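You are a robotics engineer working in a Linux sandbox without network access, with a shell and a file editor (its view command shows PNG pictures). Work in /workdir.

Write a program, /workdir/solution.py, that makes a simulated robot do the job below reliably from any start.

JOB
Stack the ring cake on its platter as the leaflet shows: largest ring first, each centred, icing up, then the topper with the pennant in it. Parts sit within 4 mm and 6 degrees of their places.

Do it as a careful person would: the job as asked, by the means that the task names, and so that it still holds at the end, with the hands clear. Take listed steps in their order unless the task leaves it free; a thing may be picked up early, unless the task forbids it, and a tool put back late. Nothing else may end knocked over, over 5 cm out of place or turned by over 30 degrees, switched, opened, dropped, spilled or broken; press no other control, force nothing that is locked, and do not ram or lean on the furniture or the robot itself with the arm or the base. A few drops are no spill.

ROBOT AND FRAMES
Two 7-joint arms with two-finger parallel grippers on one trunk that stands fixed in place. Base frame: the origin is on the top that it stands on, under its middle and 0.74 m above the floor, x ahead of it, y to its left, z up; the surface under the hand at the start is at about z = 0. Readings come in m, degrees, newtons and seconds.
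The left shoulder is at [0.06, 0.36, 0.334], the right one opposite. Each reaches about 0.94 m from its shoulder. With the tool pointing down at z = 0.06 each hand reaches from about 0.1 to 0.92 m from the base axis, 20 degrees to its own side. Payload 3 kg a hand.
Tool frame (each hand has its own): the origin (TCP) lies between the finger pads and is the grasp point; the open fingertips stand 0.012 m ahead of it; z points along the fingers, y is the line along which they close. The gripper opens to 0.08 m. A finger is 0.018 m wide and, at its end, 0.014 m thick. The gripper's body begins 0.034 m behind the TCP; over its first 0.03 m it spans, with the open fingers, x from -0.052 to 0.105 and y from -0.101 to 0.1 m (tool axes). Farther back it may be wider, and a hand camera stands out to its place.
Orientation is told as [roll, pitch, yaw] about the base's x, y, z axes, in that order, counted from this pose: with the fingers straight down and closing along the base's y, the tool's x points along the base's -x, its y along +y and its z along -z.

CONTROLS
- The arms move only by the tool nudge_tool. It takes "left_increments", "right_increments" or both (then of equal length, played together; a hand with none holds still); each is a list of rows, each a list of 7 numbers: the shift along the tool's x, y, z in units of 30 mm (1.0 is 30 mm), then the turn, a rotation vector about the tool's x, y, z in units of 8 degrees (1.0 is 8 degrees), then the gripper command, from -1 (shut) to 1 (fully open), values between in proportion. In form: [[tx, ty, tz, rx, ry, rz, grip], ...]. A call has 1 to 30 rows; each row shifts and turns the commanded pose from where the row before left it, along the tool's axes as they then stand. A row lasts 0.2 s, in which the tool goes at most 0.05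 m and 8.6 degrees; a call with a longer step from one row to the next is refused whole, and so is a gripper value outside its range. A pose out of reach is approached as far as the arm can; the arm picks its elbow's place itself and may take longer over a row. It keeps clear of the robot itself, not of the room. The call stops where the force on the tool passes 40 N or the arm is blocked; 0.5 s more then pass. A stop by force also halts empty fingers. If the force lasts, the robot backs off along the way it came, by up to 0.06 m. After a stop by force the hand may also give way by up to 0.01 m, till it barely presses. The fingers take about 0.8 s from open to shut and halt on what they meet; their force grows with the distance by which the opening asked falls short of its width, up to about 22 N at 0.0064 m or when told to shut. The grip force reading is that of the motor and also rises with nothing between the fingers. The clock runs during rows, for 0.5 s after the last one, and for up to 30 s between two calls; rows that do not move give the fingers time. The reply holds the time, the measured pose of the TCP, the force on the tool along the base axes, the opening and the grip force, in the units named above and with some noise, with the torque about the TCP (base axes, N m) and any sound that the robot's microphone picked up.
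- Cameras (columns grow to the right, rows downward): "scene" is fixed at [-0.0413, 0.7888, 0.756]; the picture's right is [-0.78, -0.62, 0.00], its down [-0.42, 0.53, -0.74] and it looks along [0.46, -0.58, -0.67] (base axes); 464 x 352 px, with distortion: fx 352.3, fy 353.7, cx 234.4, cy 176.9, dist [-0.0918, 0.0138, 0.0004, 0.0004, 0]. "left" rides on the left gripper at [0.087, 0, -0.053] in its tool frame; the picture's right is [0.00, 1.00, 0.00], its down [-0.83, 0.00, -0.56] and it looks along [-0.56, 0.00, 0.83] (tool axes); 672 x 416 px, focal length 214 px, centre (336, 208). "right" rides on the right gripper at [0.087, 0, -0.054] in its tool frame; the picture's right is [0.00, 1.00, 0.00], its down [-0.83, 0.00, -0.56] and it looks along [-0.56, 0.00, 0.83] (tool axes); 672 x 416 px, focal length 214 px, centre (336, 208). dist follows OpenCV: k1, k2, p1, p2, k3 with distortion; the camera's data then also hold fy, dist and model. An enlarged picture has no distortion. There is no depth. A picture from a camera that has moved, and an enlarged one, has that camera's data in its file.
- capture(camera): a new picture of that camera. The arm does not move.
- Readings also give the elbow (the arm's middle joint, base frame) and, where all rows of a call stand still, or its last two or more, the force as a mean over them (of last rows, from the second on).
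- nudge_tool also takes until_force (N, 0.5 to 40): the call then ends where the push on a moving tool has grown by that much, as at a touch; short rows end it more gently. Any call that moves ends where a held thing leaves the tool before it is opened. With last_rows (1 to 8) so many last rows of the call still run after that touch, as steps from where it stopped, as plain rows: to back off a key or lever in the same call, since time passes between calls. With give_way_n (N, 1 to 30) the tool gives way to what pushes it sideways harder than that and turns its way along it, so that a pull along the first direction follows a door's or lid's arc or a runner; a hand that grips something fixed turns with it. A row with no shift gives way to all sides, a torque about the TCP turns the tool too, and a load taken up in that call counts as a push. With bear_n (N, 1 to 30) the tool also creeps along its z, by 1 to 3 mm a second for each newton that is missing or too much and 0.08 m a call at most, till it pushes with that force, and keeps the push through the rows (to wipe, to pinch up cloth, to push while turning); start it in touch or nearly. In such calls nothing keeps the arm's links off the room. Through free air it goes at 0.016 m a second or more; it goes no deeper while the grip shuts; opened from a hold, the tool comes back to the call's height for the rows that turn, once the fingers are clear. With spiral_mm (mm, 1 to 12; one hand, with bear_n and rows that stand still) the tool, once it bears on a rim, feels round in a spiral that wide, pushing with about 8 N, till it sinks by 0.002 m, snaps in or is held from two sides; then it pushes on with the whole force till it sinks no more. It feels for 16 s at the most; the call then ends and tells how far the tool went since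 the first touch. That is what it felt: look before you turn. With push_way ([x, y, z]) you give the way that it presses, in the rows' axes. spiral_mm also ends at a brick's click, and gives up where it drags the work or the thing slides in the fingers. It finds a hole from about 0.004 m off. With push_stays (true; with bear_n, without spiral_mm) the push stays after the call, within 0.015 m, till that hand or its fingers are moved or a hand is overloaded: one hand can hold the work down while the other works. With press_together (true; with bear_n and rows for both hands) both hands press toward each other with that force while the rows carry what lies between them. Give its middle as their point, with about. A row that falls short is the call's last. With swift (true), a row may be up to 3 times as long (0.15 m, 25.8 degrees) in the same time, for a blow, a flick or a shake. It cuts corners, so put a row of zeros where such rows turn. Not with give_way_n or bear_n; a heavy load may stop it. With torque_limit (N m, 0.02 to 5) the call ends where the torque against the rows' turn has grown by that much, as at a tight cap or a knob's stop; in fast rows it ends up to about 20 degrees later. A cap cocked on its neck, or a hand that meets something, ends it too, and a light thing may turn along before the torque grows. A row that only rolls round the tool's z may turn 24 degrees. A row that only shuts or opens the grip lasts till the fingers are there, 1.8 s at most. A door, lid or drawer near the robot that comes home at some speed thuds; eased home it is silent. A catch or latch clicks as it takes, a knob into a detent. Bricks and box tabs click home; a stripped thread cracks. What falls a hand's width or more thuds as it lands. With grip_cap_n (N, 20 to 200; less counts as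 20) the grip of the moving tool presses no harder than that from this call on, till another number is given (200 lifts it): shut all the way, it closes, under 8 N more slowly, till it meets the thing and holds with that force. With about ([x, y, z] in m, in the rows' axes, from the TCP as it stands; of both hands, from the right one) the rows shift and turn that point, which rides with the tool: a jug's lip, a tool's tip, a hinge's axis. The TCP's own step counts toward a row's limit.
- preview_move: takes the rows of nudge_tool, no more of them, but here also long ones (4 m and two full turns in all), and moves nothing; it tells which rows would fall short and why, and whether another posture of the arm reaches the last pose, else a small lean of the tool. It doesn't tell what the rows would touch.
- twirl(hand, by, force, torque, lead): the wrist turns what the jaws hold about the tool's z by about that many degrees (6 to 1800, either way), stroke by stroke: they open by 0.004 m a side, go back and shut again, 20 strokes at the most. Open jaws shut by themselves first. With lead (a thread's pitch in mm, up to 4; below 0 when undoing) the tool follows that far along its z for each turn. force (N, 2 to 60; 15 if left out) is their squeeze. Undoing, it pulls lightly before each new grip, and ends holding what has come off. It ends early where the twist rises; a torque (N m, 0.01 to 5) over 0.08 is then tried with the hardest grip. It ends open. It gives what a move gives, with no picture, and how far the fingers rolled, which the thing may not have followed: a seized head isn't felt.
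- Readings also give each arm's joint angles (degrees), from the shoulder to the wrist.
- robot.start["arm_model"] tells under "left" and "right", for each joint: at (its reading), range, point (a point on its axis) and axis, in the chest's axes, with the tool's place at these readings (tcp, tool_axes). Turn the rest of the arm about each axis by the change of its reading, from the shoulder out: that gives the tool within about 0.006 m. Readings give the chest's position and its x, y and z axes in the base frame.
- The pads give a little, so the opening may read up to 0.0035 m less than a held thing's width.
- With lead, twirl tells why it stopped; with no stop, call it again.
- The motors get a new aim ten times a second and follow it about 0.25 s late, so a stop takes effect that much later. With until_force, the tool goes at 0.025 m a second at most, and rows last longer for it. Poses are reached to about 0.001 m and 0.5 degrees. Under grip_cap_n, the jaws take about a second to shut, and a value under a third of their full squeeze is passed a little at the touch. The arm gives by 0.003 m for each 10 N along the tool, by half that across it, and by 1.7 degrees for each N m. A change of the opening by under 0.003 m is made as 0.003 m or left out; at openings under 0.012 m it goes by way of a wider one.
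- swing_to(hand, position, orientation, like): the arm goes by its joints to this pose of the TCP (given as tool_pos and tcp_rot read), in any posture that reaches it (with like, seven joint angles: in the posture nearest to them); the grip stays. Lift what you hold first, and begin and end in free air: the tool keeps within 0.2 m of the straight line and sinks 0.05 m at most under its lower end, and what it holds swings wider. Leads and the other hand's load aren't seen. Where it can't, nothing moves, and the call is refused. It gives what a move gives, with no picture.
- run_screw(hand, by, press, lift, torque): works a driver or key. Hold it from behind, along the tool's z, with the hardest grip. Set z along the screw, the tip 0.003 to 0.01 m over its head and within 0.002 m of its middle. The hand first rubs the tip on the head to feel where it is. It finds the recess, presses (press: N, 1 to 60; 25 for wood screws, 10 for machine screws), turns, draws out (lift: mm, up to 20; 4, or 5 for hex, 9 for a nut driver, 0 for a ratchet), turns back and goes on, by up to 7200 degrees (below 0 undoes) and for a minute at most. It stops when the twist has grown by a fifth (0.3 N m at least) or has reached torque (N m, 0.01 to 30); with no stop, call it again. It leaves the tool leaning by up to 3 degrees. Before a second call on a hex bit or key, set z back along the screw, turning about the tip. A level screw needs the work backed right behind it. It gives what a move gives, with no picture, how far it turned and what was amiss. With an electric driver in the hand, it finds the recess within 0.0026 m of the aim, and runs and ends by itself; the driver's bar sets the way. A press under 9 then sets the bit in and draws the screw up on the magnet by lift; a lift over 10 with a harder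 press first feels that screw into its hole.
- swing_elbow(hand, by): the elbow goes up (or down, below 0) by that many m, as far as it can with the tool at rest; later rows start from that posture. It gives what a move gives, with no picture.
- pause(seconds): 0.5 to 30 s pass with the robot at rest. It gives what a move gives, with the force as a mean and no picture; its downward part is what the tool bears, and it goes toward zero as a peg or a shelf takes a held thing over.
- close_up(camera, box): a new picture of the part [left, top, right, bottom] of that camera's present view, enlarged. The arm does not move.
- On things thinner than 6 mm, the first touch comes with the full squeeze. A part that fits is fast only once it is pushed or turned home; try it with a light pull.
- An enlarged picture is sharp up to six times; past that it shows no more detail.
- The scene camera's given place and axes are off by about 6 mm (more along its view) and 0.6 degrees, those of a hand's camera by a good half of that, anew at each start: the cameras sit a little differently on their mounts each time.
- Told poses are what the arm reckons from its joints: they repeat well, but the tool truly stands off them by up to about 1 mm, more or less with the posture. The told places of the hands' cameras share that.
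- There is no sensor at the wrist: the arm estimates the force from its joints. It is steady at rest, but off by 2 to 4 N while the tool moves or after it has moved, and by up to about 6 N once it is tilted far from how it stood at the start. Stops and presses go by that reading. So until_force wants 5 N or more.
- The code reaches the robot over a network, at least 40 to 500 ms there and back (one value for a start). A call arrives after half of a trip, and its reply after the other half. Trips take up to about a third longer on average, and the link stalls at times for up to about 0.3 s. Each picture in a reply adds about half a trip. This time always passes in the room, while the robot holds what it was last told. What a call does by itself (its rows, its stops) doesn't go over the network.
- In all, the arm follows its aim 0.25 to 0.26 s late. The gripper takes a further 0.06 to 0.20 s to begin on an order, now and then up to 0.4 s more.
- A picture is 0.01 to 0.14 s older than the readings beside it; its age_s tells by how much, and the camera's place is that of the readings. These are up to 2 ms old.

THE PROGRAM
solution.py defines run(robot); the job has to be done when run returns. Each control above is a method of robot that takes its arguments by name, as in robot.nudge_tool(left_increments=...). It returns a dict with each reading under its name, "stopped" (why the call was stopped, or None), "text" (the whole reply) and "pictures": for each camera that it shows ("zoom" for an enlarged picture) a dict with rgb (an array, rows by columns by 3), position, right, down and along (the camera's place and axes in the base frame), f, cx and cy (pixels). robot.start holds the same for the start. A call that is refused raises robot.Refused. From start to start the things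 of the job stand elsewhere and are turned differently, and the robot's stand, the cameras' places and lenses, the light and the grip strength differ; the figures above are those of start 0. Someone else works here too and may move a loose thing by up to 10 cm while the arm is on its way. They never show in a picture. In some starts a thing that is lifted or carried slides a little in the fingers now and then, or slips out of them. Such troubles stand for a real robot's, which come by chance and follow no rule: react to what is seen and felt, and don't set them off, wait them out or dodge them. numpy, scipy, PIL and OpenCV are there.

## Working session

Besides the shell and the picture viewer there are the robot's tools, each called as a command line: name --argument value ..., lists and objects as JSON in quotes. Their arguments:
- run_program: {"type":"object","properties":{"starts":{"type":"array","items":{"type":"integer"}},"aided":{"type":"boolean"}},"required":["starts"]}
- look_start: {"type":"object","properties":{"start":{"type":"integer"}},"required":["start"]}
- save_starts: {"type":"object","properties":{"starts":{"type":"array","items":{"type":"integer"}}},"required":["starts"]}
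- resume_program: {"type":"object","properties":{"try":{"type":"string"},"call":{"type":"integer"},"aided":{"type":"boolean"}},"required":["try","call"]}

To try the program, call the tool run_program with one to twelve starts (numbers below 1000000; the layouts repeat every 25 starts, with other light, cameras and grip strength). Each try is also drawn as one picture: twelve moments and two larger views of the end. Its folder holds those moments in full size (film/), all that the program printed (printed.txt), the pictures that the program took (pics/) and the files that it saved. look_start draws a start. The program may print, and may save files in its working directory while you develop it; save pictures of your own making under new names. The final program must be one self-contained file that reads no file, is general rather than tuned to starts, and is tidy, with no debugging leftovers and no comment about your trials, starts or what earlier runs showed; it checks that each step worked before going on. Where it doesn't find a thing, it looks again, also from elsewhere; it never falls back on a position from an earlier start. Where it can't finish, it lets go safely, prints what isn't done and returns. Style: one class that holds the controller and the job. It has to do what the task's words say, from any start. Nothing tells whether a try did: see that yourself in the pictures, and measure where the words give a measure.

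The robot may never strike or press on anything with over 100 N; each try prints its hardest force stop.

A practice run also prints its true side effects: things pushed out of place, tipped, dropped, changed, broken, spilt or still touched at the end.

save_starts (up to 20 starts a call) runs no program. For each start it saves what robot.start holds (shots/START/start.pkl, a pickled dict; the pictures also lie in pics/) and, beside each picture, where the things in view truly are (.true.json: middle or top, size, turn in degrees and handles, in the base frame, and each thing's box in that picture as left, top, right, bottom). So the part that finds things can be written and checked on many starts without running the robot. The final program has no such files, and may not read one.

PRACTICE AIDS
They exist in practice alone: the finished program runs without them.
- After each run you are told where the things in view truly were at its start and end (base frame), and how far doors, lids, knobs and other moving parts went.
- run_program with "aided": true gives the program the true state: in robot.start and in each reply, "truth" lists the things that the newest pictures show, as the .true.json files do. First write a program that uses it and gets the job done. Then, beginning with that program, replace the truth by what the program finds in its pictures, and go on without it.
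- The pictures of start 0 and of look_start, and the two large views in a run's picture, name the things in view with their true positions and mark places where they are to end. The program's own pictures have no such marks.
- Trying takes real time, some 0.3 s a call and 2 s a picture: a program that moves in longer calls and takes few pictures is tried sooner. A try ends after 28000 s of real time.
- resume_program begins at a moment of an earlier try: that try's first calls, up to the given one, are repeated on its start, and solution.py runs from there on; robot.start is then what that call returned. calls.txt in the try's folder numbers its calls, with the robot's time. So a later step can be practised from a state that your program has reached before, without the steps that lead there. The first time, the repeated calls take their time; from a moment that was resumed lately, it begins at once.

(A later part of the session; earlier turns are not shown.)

View /workdir/m1.png

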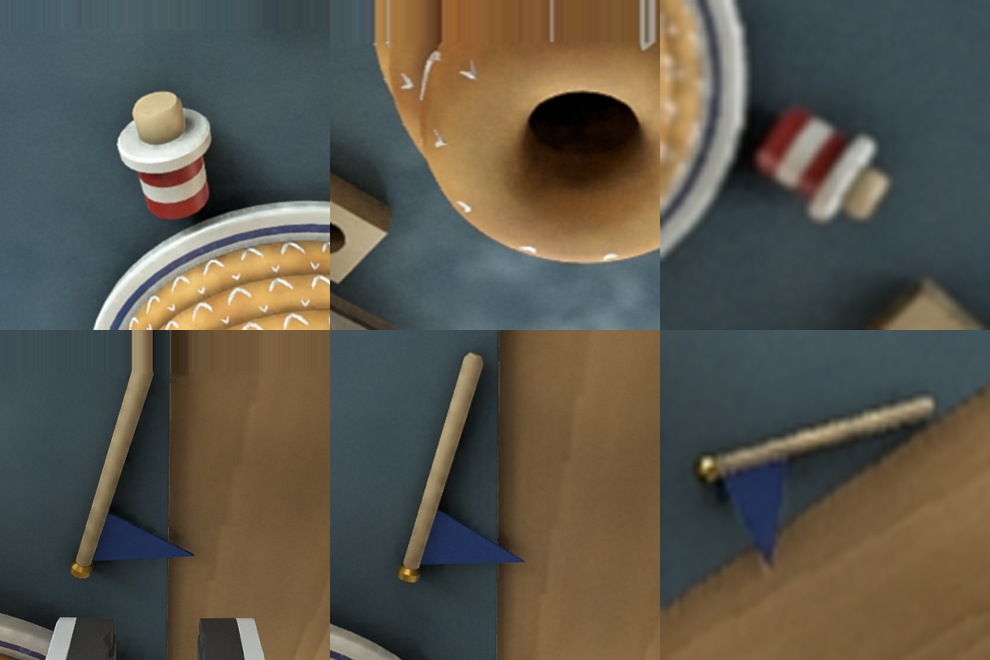

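```bash
cd /workdir && wc -l job.py && sed -n 1,330p job.py
```

```text
879 job.py
"""Stacks a ring cake on its platter and crowns it with the topper and the pennant."""
from types import SimpleNamespace

import cv2
import numpy as np
from scipy.spatial.transform import Rotation

UP = np.array([0.0, 0.0, 1.0])
FINGERS_DOWN = np.diag([-1.0, 1.0, -1.0])
HANDS = ("right", "left")
SIDE = {"right": -1, "left": 1}
OTHER = {"right": "left", "left": "right"}
CAMERA = np.array([0.087, 0.0, -0.053])
SWING_HEIGHT = 0.32

BOARD_HEIGHT = 0.005
RINGS = tuple(range(150, 40, -10))
PARTS = (*RINGS, "topper", "pennant")
WIDEST_ACROSS = 70
RING_HEIGHT = 0.013
RING_WALL = 0.0168
PLATTER_HEIGHT = 0.020
TOPPER_HEIGHT = 0.031
PEG_LENGTH = 0.010
SOCKET_DEPTH = 0.026
TIP_AHEAD = 0.012
FINGER_HALF = 0.009
FINGER_THICK = 0.01345
TOPPER_RADIUS = 0.0119
STICK_RADIUS = 0.003
KNOB = np.array([0.0, 0.0, 0.082])

# Colour contrasts, as weights on the logarithms of red, green and blue.
WARM = np.array([1.0, 0.0, -1.0])
RED = np.array([1.0, -1.0, 0.0])
LIGHT = np.full(3, 1 / 3)
ANY = np.zeros(3)


def frame(position, rotation=None):
    pose = np.eye(4)
    pose[:3, 3] = position
    if rotation is not None:
        pose[:3, :3] = rotation
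    return pose


def turn(vector):
    return Rotation.from_rotvec(vector).as_matrix()


def facing(yaw, pitch=0.0):
    return Rotation.from_euler("yz", [pitch, yaw], degrees=True).as_matrix() @ FINGERS_DOWN


def raised(pose, height):
    return frame(height * UP) @ pose


def place_points(pose, points):
    return points @ pose[:3, :3].T + pose[:3, 3]


def circle(radius, height, count):
    angle = np.linspace(0, 2 * np.pi, count, endpoint=False)
    return np.c_[radius * np.cos(angle), radius * np.sin(angle), np.full(count, height)]


def unit(vectors):
    return vectors / np.maximum(np.linalg.norm(vectors, axis=-1, keepdims=True), 1e-12)


def longest_run(flags):
    """The first and last index of the longest stretch of true values."""
    changes = np.flatnonzero(np.diff(np.r_[0, flags, 0, 1, 0].astype(int))).reshape(-1, 2)
    return changes[np.diff(changes).argmax()] - [0, 1]


def rim_edge(eye, radius, height, count, side=0):
    """A level circle seen from `eye`: its points and outward normals; with `side`, its near (1) or far (-1) part."""
    points = circle(radius, height, count)
    facing_eye = np.sum(unit(points - height * UP) * unit(eye - points), axis=1)
    points = points[{0: facing_eye < 2, 1: facing_eye > 0.25, -1: facing_eye < -0.02}[side]]
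    return points, unit(np.cross(points - eye, np.cross(UP, points)))


def side_edges(eye, radius, heights):
    """The two sides of an upright cylinder seen from `eye`."""
    toward, distance = unit(eye * [1, 1, 0]), np.hypot(*eye[:2])
    if distance < 3 * radius:
        return np.zeros((0, 3)), np.zeros((0, 3))
    aside = np.cross(UP, toward) * np.sqrt(1 - (radius / distance) ** 2)
    normals = np.repeat(toward * radius / distance + [aside, -aside], len(heights), axis=0)
    return radius * normals + np.outer(np.tile(heights, 2), UP), normals


def foot_edge(eye, radius):
    """The rounded lower end of an upright stick seen from `eye`."""
    ray = unit(radius * UP - eye)
    across = unit(np.cross(ray, UP))
    normals = circle(1, 0, 32)[:, :2] @ [across, np.cross(ray, across)]
    normals = normals[normals[:, 2] < -0.05]
    return radius * (UP + normals), normals


def ring_edges(eye, size):
    """The inner and outer outline of a ring, whose wall is a rectangle with rounded corners in section."""
    middle = size / 2000 - RING_WALL / 2
    outward = np.tile(circle(1, 0, max(48, size * 2 // 3)), (2, 1))
    sight = np.c_[outward @ eye - middle, np.full(len(outward), eye[2] - RING_HEIGHT / 2)]
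    sides, spread = np.repeat([1, -1], len(outward) // 2), np.pi / 2
    for _ in range(3):
        angle = np.arctan2(sight[:, 1], sight[:, 0]) + sides * spread
        normal = np.c_[np.cos(angle), np.sin(angle)]
        corner = np.where(normal[:, 1:] > 0, 0.0055, 0.004)
        section = np.sign(normal) * ([RING_WALL / 2 - 0.0002, RING_HEIGHT / 2] - corner) + corner * normal
        spread = np.arccos(np.minimum(np.sum(section * normal, axis=1) / np.linalg.norm(sight, axis=1), 1))
    section += [middle, RING_HEIGHT / 2]
    return section[:, :1] * outward + section[:, 1:] * UP, normal[:, :1] * outward + normal[:, 1:] * UP


class RingCake:
    def __init__(self, robot):
        self.robot = robot
        self.readings = robot.start
        chest = np.array(robot.start["chest position"])
        self.shoulder = {h: chest + robot.start["arm_model"][h]["point"][0] for h in HANDS}
        self.aim = {h: self.tool(h) for h in HANDS}
        self.opening = {h: 0.08 for h in HANDS}
        self.held = {h: None for h in HANDS}
        self.working = set(HANDS)
        self.things = {}
        self.fixtures = np.zeros((0, 4))
        self.board = None
        self.area = None
        self.stack = []
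        self.mount = {h: np.eye(4) for h in HANDS}
        self.camera = {h: self.view(h, robot.start["pictures"][h]) for h in HANDS}

    # ------------------------------------------------------------------ controller

    def tool(self, hand):
        rotation = Rotation.from_euler("xyz", self.readings[hand + "_tcp_rot"], degrees=True)
        return frame(self.readings[hand + "_tool_pos"], rotation.as_matrix() @ FINGERS_DOWN)

    def nudge(self, hand, rows, **options):
        self.readings = self.robot.nudge_tool(**{hand + "_increments": rows}, **options)
        return self.readings["stopped"]

    def move(self, hand, path, step=0.04, settle=1, **options):
        grip = self.opening[hand] / 0.04 - 1
        rows, poses, last = [], [], self.aim[hand]
        for goal in path:
            shift = goal[:3, 3] - last[:3, 3]
            spin = Rotation.from_matrix(last[:3, :3].T @ goal[:3, :3]).as_rotvec()
            length = max(np.linalg.norm(shift) / step, np.degrees(np.linalg.norm(spin)) / 8.3)
            count = int(np.ceil(length - 1e-6))
            for _ in range(count):
                rows.append([*(last[:3, :3].T @ shift / count / 0.03), *(np.degrees(spin) / count / 8), grip])
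                last = frame(last[:3, 3] + shift / count, last[:3, :3] @ turn(spin / count))
                poses.append(last)
        rows += [[0.0] * 6 + [grip]] * settle
        poses += [last] * settle
        for first in range(0, len(rows), 30):
            stopped = self.nudge(hand, np.array(rows[first:first + 30]).tolist(), **options)
            self.aim[hand] = poses[first:first + 30][-1]
            if stopped or np.linalg.norm((self.tool(hand) - self.aim[hand])[:3, 3]) > 0.004:
                self.aim[hand] = self.tool(hand)
                return False
        return True

    def set_opening(self, hand, width):
        self.opening[hand] = width
        if self.nudge(hand, [[0.0] * 6 + [float(width / 0.04 - 1)]] * 2):
            self.aim[hand] = self.tool(hand)
        return self.readings[hand + "_gripper_width"], self.readings[hand + "_gripper_force"]

    def posture(self, hand, pose):
        axis = pose[:3, 2]
        flange = pose[:3, 3] - 0.207 * axis - self.shoulder[hand]
        outward = pose[:3, :3].T @ flange
        across = np.hypot(*outward[:2]) - 0.088
        roll = (SIDE[hand] * np.degrees(np.arctan2(-outward[1], -outward[0])) + 225) % 360 - 225
        return across, np.hypot(across, outward[2]), roll

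    def ease(self, hand, pose):
        across, span, roll = self.posture(hand, pose)
        apart = np.hypot(*(pose[:3, 3] - 0.207 * pose[:3, 2] - self.shoulder[OTHER[hand]])[:2])
        near = min(across - 0.195, span - 0.222, apart - 0.235) / 0.03
        return min(near, (0.709 - span) / 0.06, (roll + 180) / 70, (95 - roll) / 50, 1.0)

    # ------------------------------------------------------------------ room

    def shape(self, name):
        if name in RINGS:
            parts = [(circle(name / 2000 - RING_WALL / 2, RING_HEIGHT / 2, name // 3), RING_WALL / 2)]
        elif name == "platter":
            parts = [(circle(radius, -0.01, count), 0.01) for radius, count in ((0.08, 60), (0.05, 20), (0.02, 8))]
        elif name == "topper":
            parts = [(circle(0.011, 0.003, 10), 0.005), (np.outer([0.001, 0.012, 0.022], UP), 0.012)]
        else:
            flag = [[0, -out, z] for z in (0.058, 0.065, 0.072) for out in np.arange(0.006, 0.04, 0.006)]
            parts = [(np.outer(np.arange(0.004, 0.082, 0.004), UP), 0.0045), (np.array(flag), 0.004)]
        return np.vstack([np.c_[points, np.full(len(points), radius)] for points, radius in parts])

    def obstacles(self, *ignored):
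        balls = [self.fixtures]
        for name, pose in self.things.items():
            if name not in ignored:
                shape = self.shape(name)
                balls.append(np.c_[place_points(pose, shape[:, :3]), shape[:, 3]])
        return np.vstack(balls)

    def hand_boxes(self, opening, load=None):
        spans = [(-0.02, 0.02, -0.102, 0.102, -0.11, -0.034), (-0.055, 0.03, -0.018, 0.018, -0.11, -0.05),
                 (0.02, 0.118, -0.016, 0.016, -0.1, -0.048), (-0.05, 0.05, -0.05, 0.093, -0.3, -0.11)]
        for side in (1, -1):
            for half, thick, back, front in ((0.009, 0.014, -0.008, TIP_AHEAD), (0.0105, 0.021, -0.02, -0.008),
                                             (0.0105, 0.026, -0.034, -0.02)):
                spans.append((-half, half, *sorted((side * opening / 2, side * (opening / 2 + thick))), back, front))
        spans = np.array(spans)
        centres, halves = (spans[:, ::2] + spans[:, 1::2]) / 2, (spans[:, 1::2] - spans[:, ::2]) / 2
        if load:
            shape = self.shape(load[0])[::2]
            centres = np.vstack([centres, place_points(load[1], shape[:, :3])])
            halves = np.vstack([halves, 0.8 * np.repeat(shape[:, 3:], 3, axis=1)])
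        return centres, halves

    def clearance(self, pose, boxes, balls):
        local = (balls[:, :3] - pose[:3, 3]) @ pose[:3, :3]
        near = (np.abs(local[:, :2]).max(1) < 0.18) & (local[:, 2] < 0.14)
        outside = np.abs(local[near, None] - boxes[0]) - boxes[1]
        gaps = np.linalg.norm(np.maximum(outside, 0), axis=2) + np.minimum(outside.max(2), 0) - balls[near, 3:]
        return gaps.min(initial=0.05)

    def travel(self, hand, goal):
        for other in self.working - {hand}:
            self.park(other)
        self.working.add(hand)
        return self.swing(hand, goal)

    def swing(self, hand, goal):
        start, above = (raised(pose, max(0, SWING_HEIGHT - pose[2, 3])) for pose in (self.aim[hand], goal))
        if not any(self.move(hand, [start], step=0.048, settle=0) for _ in range(3)):
            return False
        flange = above[:3, 3] - 0.207 * above[:3, 2] - self.shoulder[hand]
        like = [-SIDE[hand] * np.degrees(np.arctan2(flange[1], flange[0])), 0, 0, 120, 0, 60, self.posture(hand, above)[2]]
        angles = Rotation.from_matrix(above[:3, :3] @ FINGERS_DOWN).as_euler("xyz", degrees=True)
        try:
            self.readings = self.robot.swing_to(hand=hand, position=above[:3, 3].tolist(), orientation=angles.tolist(),
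                                                like=[float(angle) for angle in like])
        except self.robot.Refused:
            return self.cross(hand, goal)
        self.aim[hand] = self.tool(hand) if self.readings["stopped"] else above
        return self.move(hand, [goal], step=0.048)

    def cross(self, hand, goal):
        start, load, base = self.aim[hand], self.held[hand], self.shoulder[hand]
        ends = np.array([start[:3, 3], goal[:3, 3]]) - base
        swing = np.radians(SIDE[hand] * (self.posture(hand, goal)[2] - self.posture(hand, start)[2]))
        swing += np.diff(np.arctan2(ends[:, 1], ends[:, 0]))[0]
        lean = Rotation.from_matrix((turn(swing * UP) @ start[:3, :3]).T @ goal[:3, :3]).as_rotvec()
        step = 0.028 if load else 0.04
        count = int(max(np.linalg.norm((ends[1] - ends[0])[:2]) / step,
                        np.degrees(np.hypot(swing, np.linalg.norm(lean))) / 7.5)) + 1
        nearest = min(0.34, *np.hypot(ends[:, 0], ends[:, 1]))
        boxes = self.hand_boxes(self.opening[hand], load)
        balls = self.obstacles(load and load[0])
        margin, floor = (0.012, 0.028) if load else (0.025, 0.05)
        path = []
        for part in np.linspace(0, 1, count + 1):
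            point = ends[0] + part * (ends[1] - ends[0])
            point[:2] *= max(1, nearest / np.hypot(*point[:2]))
            pose = frame(base + point, turn(part * swing * UP) @ start[:3, :3] @ turn(part * lean))
            if load:
                pose[2, 3] = min(start[2, 3], goal[2, 3])
            lowest = (place_points(pose, boxes[0])[:, 2] - boxes[1] @ np.abs(pose[2, :3])).min()
            pose[2, 3] += max(0, BOARD_HEIGHT + floor - lowest)
            while self.clearance(pose, boxes, balls) < margin and pose[2, 3] < 0.4:
                pose[2, 3] += 0.005
            path.append(pose)
        heights = np.array([pose[2, 3] for pose in path])
        heights = np.max([heights, np.r_[heights[1:], 0], np.r_[0, heights[:-1]]], axis=0)
        heights = np.minimum(np.maximum.accumulate(heights), np.maximum.accumulate(heights[::-1])[::-1])
        for pose, height in zip(path, heights):
            pose[2, 3] = height
        return self.move(hand, path + [goal], step=0.04 if load else 0.048)

    def park(self, hand):
        base = self.shoulder[hand]
        self.working.discard(hand)
        return self.swing(hand, frame(base + [0.13, 0.35 * SIDE[hand], 0.02], facing(30 * SIDE[hand])))

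    def look_down(self, hand, spot, height):
        """Brings a camera, that of `hand` if it can, over a spot, facing down, and takes a picture."""
        balls = self.obstacles()
        for hand in (hand, OTHER[hand]):
            boxes, roll = self.hand_boxes(self.opening[hand]), self.posture(hand, self.aim[hand])[2]
            poses = [frame(np.r_[spot[:2], height] - facing(yaw, 20) @ CAMERA, facing(yaw, 20)) for yaw in range(0, 360, 15)]
            poses = [pose for pose in poses if self.ease(hand, pose) > 0 and self.clearance(pose, boxes, balls) > 0.025]
            poses.sort(key=lambda pose: abs(self.posture(hand, pose)[2] - roll) / 180 - self.ease(hand, pose))
            if poses and not self.held[hand] and self.travel(hand, poses[0]):
                return self.look(hand)
        return None

    # ------------------------------------------------------------------ vision

    def view(self, hand, picture):
        axes = Rotation.from_matrix(np.c_[picture["right"], picture["down"], picture["along"]]).as_matrix()
        return SimpleNamespace(hand=hand, tool=self.tool(hand), opening=self.readings[hand + "_gripper_width"],
                               eye=frame(picture["position"], axes) @ self.mount[hand],
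                               f=picture["f"], centre=np.array([picture["cx"], picture["cy"]]) - 0.5,
                               colour=np.log(np.asarray(picture["rgb"], np.float32) + 8))

    def look(self, hand, point=None, zoom=1.0):
        """Takes a picture with a hand's camera, enlarged round a point if one is given."""
        if point is None:
            return self.view(hand, self.robot.capture(camera=hand)["pictures"][hand])
        camera = self.camera[hand]
        size = np.array(camera.colour.shape[1::-1])
        pixel = self.project(camera, place_points(camera.tool @ np.linalg.inv(self.tool(hand)), point))
        half = size / zoom / 2
        pixel = np.clip(np.nan_to_num(pixel), half, size - half)
        box = [*(pixel - half).tolist(), *(pixel + half).tolist()]
        return self.view(hand, self.robot.close_up(camera=hand, box=box)["pictures"]["zoom"])

    def project(self, view, points):
        local = (points - view.eye[:3, 3]) @ view.eye[:3, :3]
        return view.centre + view.f * local[..., :2] / np.where(local[..., 2:] > 0.02, local[..., 2:], np.nan)
```

```bash
cd /workdir && sed -n 330,620p job.py
```

```text
    def sample(self, view, points):
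        """The colours seen at a table of points; NaN outside the picture."""
        if not points.size:
            return points
        pixels = np.nan_to_num(self.project(view, points), nan=-9).clip(-9, 9000).astype(np.float32)
        return cv2.remap(view.colour, pixels, None, cv2.INTER_LINEAR, borderValue=(np.nan,) * 3)

    def outline(self, name, eye):
        """A thing's edges seen from `eye`, in its own frame: points, normals, and the contrast that falls across."""
        if name in self.stack and name in RINGS:
            points, normals = ring_edges(eye, name)
            inner = np.hypot(points[:, 0], points[:, 1]) < name / 2000 - RING_WALL / 2
            parts = [(points[inner], normals[inner], WARM if name > 130 else LIGHT)]
        elif name in RINGS:
            parts = [(*ring_edges(eye, name), WARM)]
        elif name == "platter":
            parts = [(*rim_edge(eye, 0.0795, 0, 120), LIGHT), (*rim_edge(eye, 0.083, 0, 120), -LIGHT)]
        elif name == "topper":
            parts = [(*rim_edge(eye, 0.00345, TOPPER_HEIGHT, 32), -LIGHT),
                     (*rim_edge(eye, TOPPER_RADIUS, TOPPER_HEIGHT, 48, -1), RED),
                     (*rim_edge(eye, TOPPER_RADIUS, 0.0231, 48, 1), RED),
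                     (*rim_edge(eye, TOPPER_RADIUS, 0.0159, 48, 1), -RED),
                     (*rim_edge(eye, TOPPER_RADIUS, 0.0071, 48, 1), RED),
                     (*side_edges(eye, TOPPER_RADIUS, np.r_[0.009:0.0151:0.001, 0.024:0.0301:0.001]), RED)]
        else:
            carried = any(load and load[0] == name for load in self.held.values())
            behind_flag = unit(eye[:2])[1] < -0.9
            heights = np.arange(0.003 if carried else 0.029, 0.014 if carried and behind_flag else 0.052, 0.001)
            parts = [(*side_edges(eye, STICK_RADIUS, heights), ANY),
                     (*side_edges(eye, 0.0045, KNOB[2] + np.linspace(-0.001, 0.001, 5)), WARM)]
            if carried:
                parts.append((*foot_edge(eye, STICK_RADIUS), ANY))
        return [np.vstack([np.broadcast_to(part[column], part[0].shape) for part in parts]) for column in range(3)]

    def hidden(self, view, points, balls):
        """Tells which points lie behind one of the balls or behind a finger of the hand that looks."""
        rays = points - view.eye[:3, 3]
        length = np.linalg.norm(rays, axis=1, keepdims=True)
        centres = balls[:, :3] - view.eye[:3, 3]
        along = rays / length @ centres.T
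        behind = (np.sum(centres ** 2, axis=1) - along ** 2 < balls[:, 3] ** 2) & (along < length - balls[:, 3])
        centres, halves = (part[4:] for part in self.hand_boxes(view.opening))
        centres = centres - place_points(np.linalg.inv(view.tool), view.eye[:3, 3])
        rays = (rays @ view.tool[:3, :3])[:, None] + 1e-9
        middle, half = centres / rays, np.abs(halves / rays)
        return behind.any(1) | ((middle - half).max(2) < np.minimum((middle + half).min(2), 1)).any(1)

    def edges(self, view, name, pose, reach, balls):
        """Searches across a thing's expected outline.

        Returns the outline's visible points, their normals, the offsets of the edges found (NaN where
        there is none) and the size of a pixel there.
        """
        points, normals, contrast = self.outline(name, place_points(np.linalg.inv(pose), view.eye[:3, 3]))
        points, normals = place_points(pose, points), normals @ pose[:3, :3].T
        pixel = 1e-4 / np.linalg.norm(self.project(view, points + 1e-4 * normals) - self.project(view, points), axis=1)
        step = np.maximum(np.nan_to_num(pixel) / 2, reach / 16)
        ticks = np.arange(-21, 22)
        colours = self.sample(view, points[:, None] + (step[:, None] * ticks)[..., None] * normals[:, None])
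        visible = np.isfinite(colours[:, 16:27]).all((1, 2)) & ~self.hidden(view, points, balls)
        points, normals, contrast, pixel, step, colours = (
            array[visible] for array in (points, normals, contrast, pixel, step, colours))
        inside = (colours[:, :-10] + colours[:, 2:-8]) / 2
        change = np.nan_to_num(inside - (colours[:, 8:-2] + colours[:, 10:]) / 2)
        signed = contrast.any(1, keepdims=True)
        strength = np.where(signed, np.einsum("pkc,pc->pk", change, contrast), np.linalg.norm(change, axis=2))
        if name in RINGS or name == "pennant":
            strength *= (inside @ WARM > 0.3) & (inside @ RED < 0.6)
        distance = np.abs(ticks[5:-5]) * step[:, None] / np.maximum(reach, 2 * pixel)[:, None]
        best = np.argmax(strength * (1 - 0.3 * distance ** 2) * (distance <= 1), axis=1)
        rows = np.arange(len(best))
        window = np.exp(np.nan_to_num(colours[rows[:, None], best[:, None] + np.arange(11)]))
        fall = -np.diff(np.einsum("pkc,pc->pk", window, np.where(signed, contrast, change[rows, best])), axis=1)
        fall = np.maximum(fall - 0.4 * fall.max(1, keepdims=True), 0) + 1e-9
        offsets = (ticks[best] + fall @ np.arange(0.5, 10) / fall.sum(1)) * step
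        return points, normals, np.where(strength[rows, best] > 0.25, offsets, np.nan), pixel

    def fit(self, views, guesses, reach=0.01, camera_error=(0.0005, 0.002)):
        """Refines the poses of things, and of the cameras on their mounts, by the edges in the views.

        `guesses` gives each thing's pose and its spread (level, upright, tilt). Returns the poses, the
        share of each outline that was found, and the corrections of the two cameras.
        """
        spread = [[level, level, upright, tilt, tilt, 0] for _, (level, upright, tilt) in guesses.values()]
        spread = np.r_[np.ravel(spread), np.tile(np.repeat(camera_error, 3), 2)]
        state, poses, share = np.zeros(len(spread)), {}, {}
        for reach in (reach, reach, reach / 2, 0.003, 0.002, 0.001, None):
            steps = [frame(part[:3], turn(part[3:])) for part in state.reshape(-1, 6)]
            for (name, (pose, _)), change in zip(guesses.items(), steps):
                poses[name] = frame(pose[:3, 3] + change[:3, 3], change[:3, :3] @ pose[:3, :3])
            if reach is None:
                return poses, share, dict(zip(HANDS, steps[-2:]))
            slopes, misses, tolerances = [], [], []
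            for index, name in enumerate(guesses):
                balls, found = self.screens(name, poses), []
                for view in views:
                    camera = len(guesses) + HANDS.index(view.hand)
                    eye = view.eye @ steps[camera]
                    points, normals, offsets, pixel = self.edges(SimpleNamespace(**{**vars(view), "eye": eye}),
                                                                 name, poses[name], reach, balls)
                    found.append(np.abs(offsets) < np.maximum(pixel, 0.0008))
                    slope = np.zeros((len(points), len(steps), 2, 3))
                    slope[:, index] = np.stack([normals, np.cross(points - poses[name][:3, 3], normals)], axis=1)
                    slope[:, camera] = -np.stack([normals, np.cross(points - eye[:3, 3], normals)], axis=1) @ eye[:3, :3]
                    noise, seen = np.hypot(pixel, 0.0004), np.isfinite(offsets)
                    slopes.append((slope.reshape(-1, len(spread)) * spread / noise[:, None])[seen])
                    misses.append((offsets / noise)[seen])
                    tolerances.append((np.maximum(reach / 4, pixel / 2) / noise)[seen])
                found = np.concatenate(found)
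                share[name] = found.sum() / max(len(found), 30)
            slopes, misses, tolerances = np.vstack(slopes), np.concatenate(misses), np.concatenate(tolerances)
            change = np.zeros(len(spread))
            for _ in range(5):
                weighted = slopes.T / (1 + ((misses - slopes @ change) / tolerances) ** 2)
                change = np.linalg.solve(weighted @ slopes + np.eye(len(spread)),
                                         weighted @ misses - state / np.maximum(spread, 1e-12))
            state += change * spread

    def screens(self, name, poses):
        """The balls that may hide a part of the thing."""
        shapes = [np.zeros((0, 4))]
        for other, pose in {**self.things, **poses}.items():
            if other not in (name, "platter") and (other not in self.stack or name == "platter"):
                shape = self.shape(other)
                shapes.append(np.c_[place_points(pose, shape[:, :3]), shape[:, 3]])
        return np.vstack(shapes)

    def probes(self, name):
        """Pairs of points in a thing's frame, and the contrast that is expected from the first to the second."""
        if name in RINGS:
            middle = name / 2000 - RING_WALL / 2
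            return [(circle(middle + side * 0.006, 0.008, 16), circle(middle + side * 0.0145, 0.008, 16), WARM / 0.8)
                    for side in (1, -1)]
        if name == "platter":
            return [(circle(radius, 0, 32), circle(0.0812, 0, 32), LIGHT / 0.3) for radius in (0.076, 0.086)]
        if name == "topper":
            return [(circle(0.006, 0.026, 12), circle(0.026, 0.026, 12), RED / 0.6)]
        flag = np.array([[0, -0.01, 0.059], [0, -0.01, 0.069], [0, -0.018, 0.064], [0, -0.028, 0.064]])
        return [(np.outer([0.03, 0.037, 0.044, 0.05], UP), flag, WARM / 1.2), (np.tile(KNOB, (4, 1)), flag, WARM / 2),
                (np.tile(KNOB, (6, 1)), circle(0.01, KNOB[2], 6), WARM / 0.6)]

    def ground(self, height):
        """A level grid of points, 2 mm apart, over the space ahead of the robot."""
        x, y = np.meshgrid(np.arange(0.08, 0.66, 0.002), np.arange(-0.5, 0.75, 0.002), indexing="ij")
        return np.stack([x, y, np.full_like(x, height)], axis=-1)

    def search(self, name, views, stances):
        """Slides a thing's probes over the board in each stance and returns the best pose with its score."""
        best, best_score, ground, area = None, 0.0, self.ground(0), self.area
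        for other in set(RINGS) & set(self.things) - {name}:
            if name in RINGS and abs(other - name) < 35:
                area = area & (np.linalg.norm(ground[..., :2] - self.things[other][:2, 3], axis=2) > 0.015)
        for view in views:
            plans = {}
            for stance in stances:
                score, count = 0, 0
                for first, second, contrast in self.probes(name):
                    for pair in zip(place_points(stance, first), place_points(stance, second)):
                        values = []
                        for x, y, z in np.rint(np.array(pair) / 0.002).astype(int):
                            key = (z, *contrast)
                            if key not in plans:
                                plan = self.sample(view, self.ground(z * 0.002)) @ contrast.astype(np.float32)
                                plans[key] = np.pad(plan, 50, constant_values=np.nan)
                            values.append(plans[key][50 + x:x - 50, 50 + y:y - 50])
                        score, count = score + np.fmin(np.fmax(values[0] - values[1], 0), 1), count + 1
                score = cv2.GaussianBlur(score / count, (0, 0), 0.8) * area
                cell = np.unravel_index(score.argmax(), score.shape)
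                if score[cell] > best_score:
                    best, best_score = frame(ground[cell]) @ stance, score[cell]
        return best, best_score

    # ------------------------------------------------------------------ finding

    def find_board(self, views):
        """Finds the board, and fences off the leaflet behind it and the trug at its right end."""
        ground = self.ground(BOARD_HEIGHT)
        warmth = np.nan_to_num(np.fmin.reduce([self.sample(view, ground) @ WARM for view in views]), nan=1)
        level = np.percentile(warmth, 15)
        rows = longest_run((warmth < level + 0.12).mean(1) > 0.12)
        columns = longest_run((warmth[rows[0]:rows[1] + 1] < level + 0.35).mean(0) > 0.15)
        if level > 0 or np.ptp(rows) < 120 or np.ptp(columns) < 350:
            return False
        self.board = (near, right), (far, left) = ground[rows, columns, :2]
        self.area = np.all(np.abs(ground[..., :2] - self.board.mean(0)) < np.ptp(self.board, axis=0) / 2 + 0.02, axis=2)
        middle = (left + right) / 2
        leaflet = [[far + 0.01 + z / 2, middle + y, z, 0] for y in np.arange(-0.225, 0.23, 0.015) for z in np.arange(0, 0.27, 0.015)]
        trug = [[x, right - 0.005, z, 0] for x in np.arange(near, far, 0.015) for z in np.arange(0, 0.15, 0.015)]
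        self.fixtures = np.array(leaflet + trug)
        return True

    def stances(self, name):
        if name == "pennant":
            return [frame((BOARD_HEIGHT - 0.001) * UP, turn(angle * UP)) for angle in np.radians(range(0, 360, 30))]
        return [frame((BOARD_HEIGHT + {"platter": PLATTER_HEIGHT, "topper": 0.013}.get(name, 0)) * UP)]

    def spot(self, name, views):
        """Searches the views for a thing, and notes its pose if its outline is there too."""
        pose, score = self.search(name, views, self.stances(name))
        if score < 0.45:
            return False
        poses, share, _ = self.fit(views, {name: (pose, (0.005, 0, 0.03 if name == "pennant" else 0))}, 0.004)
        if share[name] > 0.4:
            self.note(name, poses[name])
        return share[name] > 0.4

    def note(self, name, pose):
        """Notes where a thing is; what stands on the platter goes with it."""
        if name == "platter" and self.stack:
            shift = frame(pose[:3, 3] - self.things[name][:3, 3])
            self.things.update({part: shift @ self.things[part] for part in self.stack})
        self.things[name] = pose

    def see(self, view, name):
        """Tells whether a resting thing is about where it was, and refines its place."""
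        spread, reach = ((0.002, 0, 0.02), 0.003) if name == "pennant" else ((0.01, 0, 0), 0.01)
        poses, share, _ = self.fit([view], {name: (self.things[name], spread)}, reach)
        found = share[name] > (0.25 if name == "pennant" else 0.45)
        if found:
            self.note(name, poses[name])
        return found

    def find(self, name):
        """Looks for a thing from above: first where it was last, then all along the board."""
        spots = [self.things[name][:2, 3]] if name in self.things else []
        spots += [self.board.mean(0) + [x, y] for x, y in ((0, 0), (0, 0.28), (0, -0.28), (-0.08, 0.14), (-0.08, -0.14))]
        for spot in spots:
            view = self.look_down("left" if spot[1] > 0.15 else "right", spot, 0.36)
            if view and self.spot(name, [view]):
                return True
        return False

    def survey(self):
        """Finds the board and the things on it, and calibrates the hands' cameras on the rings."""
        for x, pitch in ((0.42, 22), (0.38, 10), (0.46, 0)):
            views = [self.look(hand) for hand, y in (("right", -0.1), ("left", 0.34))
                     if self.travel(hand, frame([x, y, 0.28], facing(0, pitch)))]
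            if self.find_board(views):
                break
        else:
            return False
        for name in (*RINGS, "platter", "topper", "pennant"):
            pose, score = self.search(name, views, self.stances(name))
            if score > 0.45:
                self.things[name] = pose
        for hand, y, yaw, pitch in (("left", 0.27, -110, 10), ("left", 0.17, 70, 0), ("right", -0.23, 110, 10), ("right", -0.03, -70, 0)):
            pose = frame([*(self.board.mean(0) + [0.04, y]), 0.16], facing(yaw, pitch))
            while self.clearance(pose, self.hand_boxes(self.opening[hand]), self.obstacles()) < 0.03:
                pose = raised(pose, 0.01)
            if self.travel(hand, pose):
                views.append(self.look(hand))
        rings = {name: (self.things[name], (0.01, 0.0002, 0)) for name in RINGS if name in self.things}
        if len(rings) < 3:
            return False
        self.mount = self.fit(views, rings, 0.012, camera_error=(0.004, 0.007))[2]
        for view in views:
            view.eye = view.eye @ self.mount[view.hand]
        for name in (*RINGS, "platter", "topper", "pennant"):
            if not self.spot(name, views):
                self.things.pop(name, None)
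        holders = [[*self.things[name][:2, 3], *size] for name, size in (("topper", (0.005, 0.024)), ("pennant", (0.01, 0.018)))
                   if name in self.things]
        self.fixtures = np.vstack([self.fixtures, *holders])
        return "platter" in self.things or self.find("platter")

    # ------------------------------------------------------------------ planning

    def seat(self, name):
        platter = self.things["platter"][:3, 3]
        if name in RINGS:
            return frame(platter + RINGS.index(name) * RING_HEIGHT * UP)
        if name == "topper":
            return frame([*self.things[RINGS[-1]][:2, 3], platter[2] + len(RINGS) * RING_HEIGHT])
        return frame(place_points(self.things["topper"], (TOPPER_HEIGHT - SOCKET_DEPTH) * UP))

    def grip_plan(self, name):
        """Returns the opening to arrive with, the opening that holds, and the fingers' offset from the axis."""
        if name == "topper":
            return 0.042, 0.017, 0.0
        if name == "pennant":
            return 0.024, 0.0, 0.0
        if name <= WIDEST_ACROSS:
            return min(0.08, name / 1000 + 0.018), name / 1000 - 0.005, 0.0
        hole = name / 2000 - RING_WALL
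        reach = min(np.sqrt(hole ** 2 - FINGER_HALF ** 2), 0.0507)
        touch = 2 * (reach - FINGER_THICK)
        return touch - 0.013, touch + 0.0024, 1.05 * (np.sqrt(hole ** 2 - reach ** 2) - FINGER_HALF)

    def grasp(self, name, position, yaw, pitch):
        rotation = facing(yaw, pitch)
```

```bash
cd /workdir && sed -n 620,880p job.py
```

```text
        rotation = facing(yaw, pitch)
        if name not in RINGS:
            return frame(position + (0.02 if name == "topper" else 0.071) * UP, rotation)
        lean = np.radians(pitch)
        back = TIP_AHEAD + (FINGER_HALF * np.sin(lean) - 0.0065) / np.cos(lean)
        return frame(position + 0.008 * UP - back * rotation[:, 2] + self.grip_plan(name)[2] * facing(yaw)[:, 0], rotation)

    def grip_choices(self, hand, name, position, pitch, balls):
        boxes = self.hand_boxes(self.grip_plan(name)[0])
        balls = balls[np.linalg.norm(balls[:, :2] - position[:2], axis=1) < 0.25]
        choices = []
        for yaw in ((90, 270) if name == "pennant" else range(0, 360, 10)):
            grasp = self.grasp(name, position, yaw, pitch)
            ease = min(self.ease(hand, grasp), self.ease(hand, raised(grasp, 0.05)))
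            if ease > 0:
                room = min(self.clearance(raised(grasp, z), boxes, balls) for z in (0, 0.03, 0.07))
                if room > 0.001:
                    choices.append((ease + 2 * min(room / 0.012, 1), self.posture(hand, grasp)[2], grasp))
        return choices

    def plan(self, name):
        best, best_score = None, -np.inf
        places = self.things[name][:3, 3], self.seat(name)[:3, 3]
        stack = [*self.stack, "platter"]
        balls = [self.obstacles(name, *(stack if np.hypot(*(place - places[1])[:2]) < 0.02 else [])) for place in places]
        for hand in HANDS:
            roll = self.posture(hand, self.aim[hand])[2]
            for pitch in (0, 10, 18, 24) if name != "pennant" else (0,):
                picks, drops = (self.grip_choices(hand, name, place, pitch, near) for place, near in zip(places, balls))
                for pick_score, pick_roll, grasp in picks:
                    for drop_score, drop_roll, release in drops:
                        twist = abs(drop_roll - pick_roll)
                        if twist > 150 or (name == "pennant" and grasp[:3, 0] @ release[:3, 0] < 0.99):
                            continue
                        score = pick_score + drop_score - twist / 150 - abs(pick_roll - roll) / 500 - pitch / 25
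                        score -= abs(places[0][1] - self.shoulder[hand][1])
                        if score > best_score:
                            best, best_score = (hand, grasp, release), score
        return best

    # ------------------------------------------------------------------ handling

    def take_hold(self, hand, name):
        free, hold, _ = self.grip_plan(name)
        if hold < free:
            width, force = self.set_opening(hand, hold)
            return force > 0.6 if name in RINGS else width > hold + 0.003
        for asked in (hold, min(hold + 0.0031, 0.08)):
            if asked - self.set_opening(hand, asked)[0] > 0.001:
                return True
        return False

    def let_go(self, hand, name):
        self.held[hand] = None
        self.set_opening(hand, self.grip_plan(name)[0])
        self.move(hand, [raised(self.aim[hand], 0.04)], step=0.015)

    def lower(self, hand, goal, step=0.002):
        """Lowers the hand gently. Returns by how much it fell short, as when it touched something."""
        for _ in range(4):
            if self.move(hand, [goal], step=step, until_force=5) or "force" in str(self.readings["stopped"]):
                break
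        return self.aim[hand][2, 3] - goal[2, 3]

    def see_held(self, hand):
        """Returns the pose of the held thing in the tool's frame, or None if it is not seen there."""
        name, held = self.held[hand]
        if name == "pennant":
            return held if self.readings[hand + "_gripper_width"] > 0.004 else None
        pose = self.tool(hand) @ held
        view = self.look(hand, pose[:3, 3] + 0.015 * UP, 2.5) if name == "topper" else self.look(hand)
        squeeze = np.eye(4)
        if name in RINGS and name <= WIDEST_ACROSS:
            squeeze[:3, :3] += (view.opening * 1000 / name - 1) * np.outer(held[1, :3], held[1, :3])
        fits = [self.fit([view], {name: (raised(pose, -slide) @ squeeze, (0.002, give, 0.03))}, 0.005)
                for slide, give in ((0, 0), (0.005, 0.003), (0.011, 0.003))]
        shares = np.array([fit[1][name] for fit in fits])
        best = np.argmax(shares + [0.08, 0, 0])
        seen = np.linalg.inv(view.tool) @ fits[best][0][name] @ np.linalg.inv(squeeze)
        if shares[best] < 0.33:
            return None
        return seen if shares[best] > 0.75 or np.linalg.norm((seen - held)[:3, 3]) > 0.003 else held

    def check_hold(self, hand):
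        """Measures how the held thing lies in the fingers; if it is gone, the hand is made ready to search."""
        name, held = self.held[hand][0], self.see_held(hand)
        if held is None:
            self.let_go(hand, name)
        else:
            self.held[hand] = (name, held)
        return held is not None

    def pick(self, hand, name, grasp):
        """Takes a thing, after two more looks at it on the way down. Fails if it has moved."""
        self.opening[hand] = self.grip_plan(name)[0]
        guide = "platter" if name in self.stack else name
        for height in (0.075, 0.03):
            before = self.things[name][:3, 3]
            if not (self.travel(hand, raised(grasp, height)) if height > 0.05 else self.move(hand, [raised(grasp, height)])):
                return False
            view = self.look(hand, before + 0.035 * UP, 2) if guide in ("topper", "pennant") else self.look(hand)
            if not self.see(view, guide):
                return False
            shift = self.things[name][:3, 3] - before
            if np.linalg.norm(shift) > 0.006:
                return False
            grasp = frame([*shift[:2], 0]) @ grasp
        self.move(hand, [raised(grasp, 0.024)], settle=0)
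        if self.lower(hand, grasp, 0.003) > 0.002 or not self.take_hold(hand, name):
            self.let_go(hand, name)
            return False
        self.held[hand] = (name, np.linalg.inv(self.tool(hand)) @ self.things[name])
        self.held[hand][1][1, 3] = 0  # the fingers centre what they hold
        if name in self.stack:
            self.stack.remove(name)
        any(self.move(hand, [raised(grasp, 0.03)], step=0.012) for _ in range(3))
        return self.check_hold(hand)

    def over_seat(self, hand, rotation, gap):
        """The pose of the hand in which what it holds stands upright, that far above its seat."""
        name, held = self.held[hand]
        rotation = turn(np.cross(rotation @ held[:3, 2], UP)) @ rotation
        return frame(self.seat(name)[:3, 3] + gap * UP - rotation @ held[:3, 3], rotation)

    def carry(self, hand, grasp, release):
        """Brings the held thing over its seat, watching it and the platter."""
        name = self.held[hand][0]
        gap = {"topper": PEG_LENGTH, "pennant": SOCKET_DEPTH + 0.006}.get(name, 0) + 0.014
        for _ in range(10):
            arrived = self.cross(hand, self.over_seat(hand, release[:3, :3], gap))
            held = self.see_held(hand)
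            if held is None or np.linalg.norm((held - self.held[hand][1])[:3, 3]) > 0.003:
                any(self.cross(hand, raised(grasp, 0.05)) for _ in range(4))
                if not self.check_hold(hand):
                    return False
            elif arrived:
                before = self.things["platter"][:3, 3]
                if not self.see(self.look(hand), "platter"):
                    self.move(hand, [raised(self.aim[hand], 0.08)])
                    if not self.spot("platter", [self.look(hand)]):
                        return False
                if np.linalg.norm(self.things["platter"][:3, 3] - before) < 0.004:
                    return True
        return False

    def put(self, hand, rotation):
        """Lowers a ring or the topper onto its seat and lets go once it is down."""
        name = self.held[hand][0]
        above = self.over_seat(hand, rotation, 0.006 + (PEG_LENGTH if name == "topper" else 0))
        any(self.move(hand, [above], settle=0) for _ in range(4))
        if self.lower(hand, self.over_seat(hand, rotation, 0.0012)) > 0.002:
            any(self.move(hand, [raised(above, 0.008)]) for _ in range(4))
            return False
        self.let_go(hand, name)
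        return True

    def sight_pennant(self, hand, guesses):
        """Measures the pennant against the topper with the cameras of both hands."""
        point = self.things["topper"][:3, 3] + 0.06 * UP
        views = [self.look(hand, point + 0.015 * UP, 2), self.look(OTHER[hand], point, 3.5)]
        topper = self.fit(views, {"topper": (self.things["topper"], (0.003, 0.002, 0.02))}, 0.005)[0]["topper"]
        fits = [self.fit(views, {"topper": (topper, (0.002, 0.002, 0.02)), "pennant": (guess, (0.002, 0.002, 0.04))}, 0.002)
                for guess in guesses]
        poses, share, _ = max(fits, key=lambda fit: fit[1]["pennant"])
        if min(share.values()) < 0.5:
            return None
        self.things["topper"] = poses["topper"]
        return poses["pennant"]

    def insert(self, hand, rotation):
        """Guides the pennant's foot into the topper while the other hand's camera watches from the side."""
        watcher, turned = OTHER[hand], facing(135 * SIDE[hand], -37)
        eye = self.things["topper"][:3, 3] + 0.04 * UP - 0.26 * turned @ [-0.56, 0, 0.83]
        self.working.add(watcher)
        if not self.cross(watcher, frame(eye - turned @ CAMERA, turned)):
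            return False
        offsets = [[0, y, -z] for y in (0, -0.003, 0.003) for z in np.arange(-0.003, 0.016, 0.003)]
        for attempt in range(6):
            pose = self.sight_pennant(hand, [frame(offset) @ self.tool(hand) @ self.held[hand][1] for offset in offsets])
            if pose is None:
                return False
            self.held[hand] = ("pennant", np.linalg.inv(self.tool(hand)) @ pose)
            miss = pose[:3, 3] - place_points(self.things["topper"], TOPPER_HEIGHT * UP)
            if miss[2] < 0.005 and np.hypot(*miss[:2]) < 0.0006 + 0.0002 * attempt:
                break
            lag = (self.aim[hand] - self.tool(hand))[:3, 3] * [1, 1, 0] * (miss[2] < 0.005)
            self.move(hand, [frame(lag) @ self.over_seat(hand, rotation, SOCKET_DEPTH + gap) for gap in (0.01, 0.003)], step=0.003)
            offsets = [[0, 0, -z] for z in np.arange(0, 0.01, 0.003)]
        else:
            return False
        if self.lower(hand, raised(self.aim[hand], 0.002 - SOCKET_DEPTH - miss[2])) > 0.008:
            self.move(hand, [self.over_seat(hand, rotation, SOCKET_DEPTH + 0.02)], step=0.01)
            return False
        self.let_go(hand, "pennant")
        return True

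    def put_back(self, hand, grasp):
        """Sets what the hand holds down where it was taken."""
        name, held = self.held[hand]
        goal = frame(self.things[name][:3, 3] - grasp[:3, :3] @ held[:3, 3], grasp[:3, :3])
        any(self.cross(hand, raised(goal, 0.035)) for _ in range(4))
        self.lower(hand, goal)
        self.let_go(hand, name)

    def check(self, hand, name):
        """Looks at the part just placed and tells whether it sits in its place; if it isn't there, it is searched for."""
        self.things[name] = seat = self.seat(name)
        self.stack.append(name)
        if name == "pennant":
            pose = self.sight_pennant(hand, [seat])
        elif name == "topper":
            poses, share, _ = self.fit([self.look(hand, seat[:3, 3] + 0.015 * UP, 2.5)], {name: (seat, (0.003, 0.003, 0.05))}, 0.008)
            pose = poses[name] if share[name] > 0.45 else None
        else:
            view = self.look_down(hand, seat[:3, 3], max(0.3, seat[2, 3] + 0.2))
            pose = self.things[name] if view and self.see(view, "platter") and self.see(view, name) else None
        if pose is None:
            self.stack.remove(name)
            self.find(name)
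            return False
        self.things[name] = pose
        offset = (pose - self.seat(name))[:3, 3]
        return np.hypot(*offset[:2]) < 0.003 and abs(offset[2]) < 0.003 and pose[2, 2] > np.cos(np.radians(5))

    def install(self, name):
        """Puts one part in its place, trying anew from a fresh look when a step fails."""
        known = name in self.things
        for _ in range(6):
            plan = self.plan(name) if known or name in self.stack or self.find(name) else None
            if plan is None:
                return False
            hand, grasp, release = plan
            known = self.pick(hand, name, grasp)
            for _ in range(3):
                if self.held[hand] and self.carry(hand, grasp, release):
                    known = (self.insert if name == "pennant" else self.put)(hand, release[:3, :3])
                    if known and self.check(hand, name):
                        return True
                    if OTHER[hand] in self.working and self.held[hand]:
                        self.park(OTHER[hand])
                elif not self.held[hand]:
                    break
            if self.held[hand]:
                self.put_back(hand, grasp)
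            known = name in self.stack
        return False

    def run(self):
        done = 0
        if self.survey():
            while done < len(PARTS) and self.install(PARTS[done]):
                done += 1
        for hand in sorted(self.working):
            self.park(hand)
        left = [f"ring of {name} mm" if name in RINGS else name for name in PARTS[done:]]
        print("Not in place: " + ", ".join(left) if left else "The cake is stacked, with topper and pennant.")


def run(robot):
    RingCake(robot).run()
```

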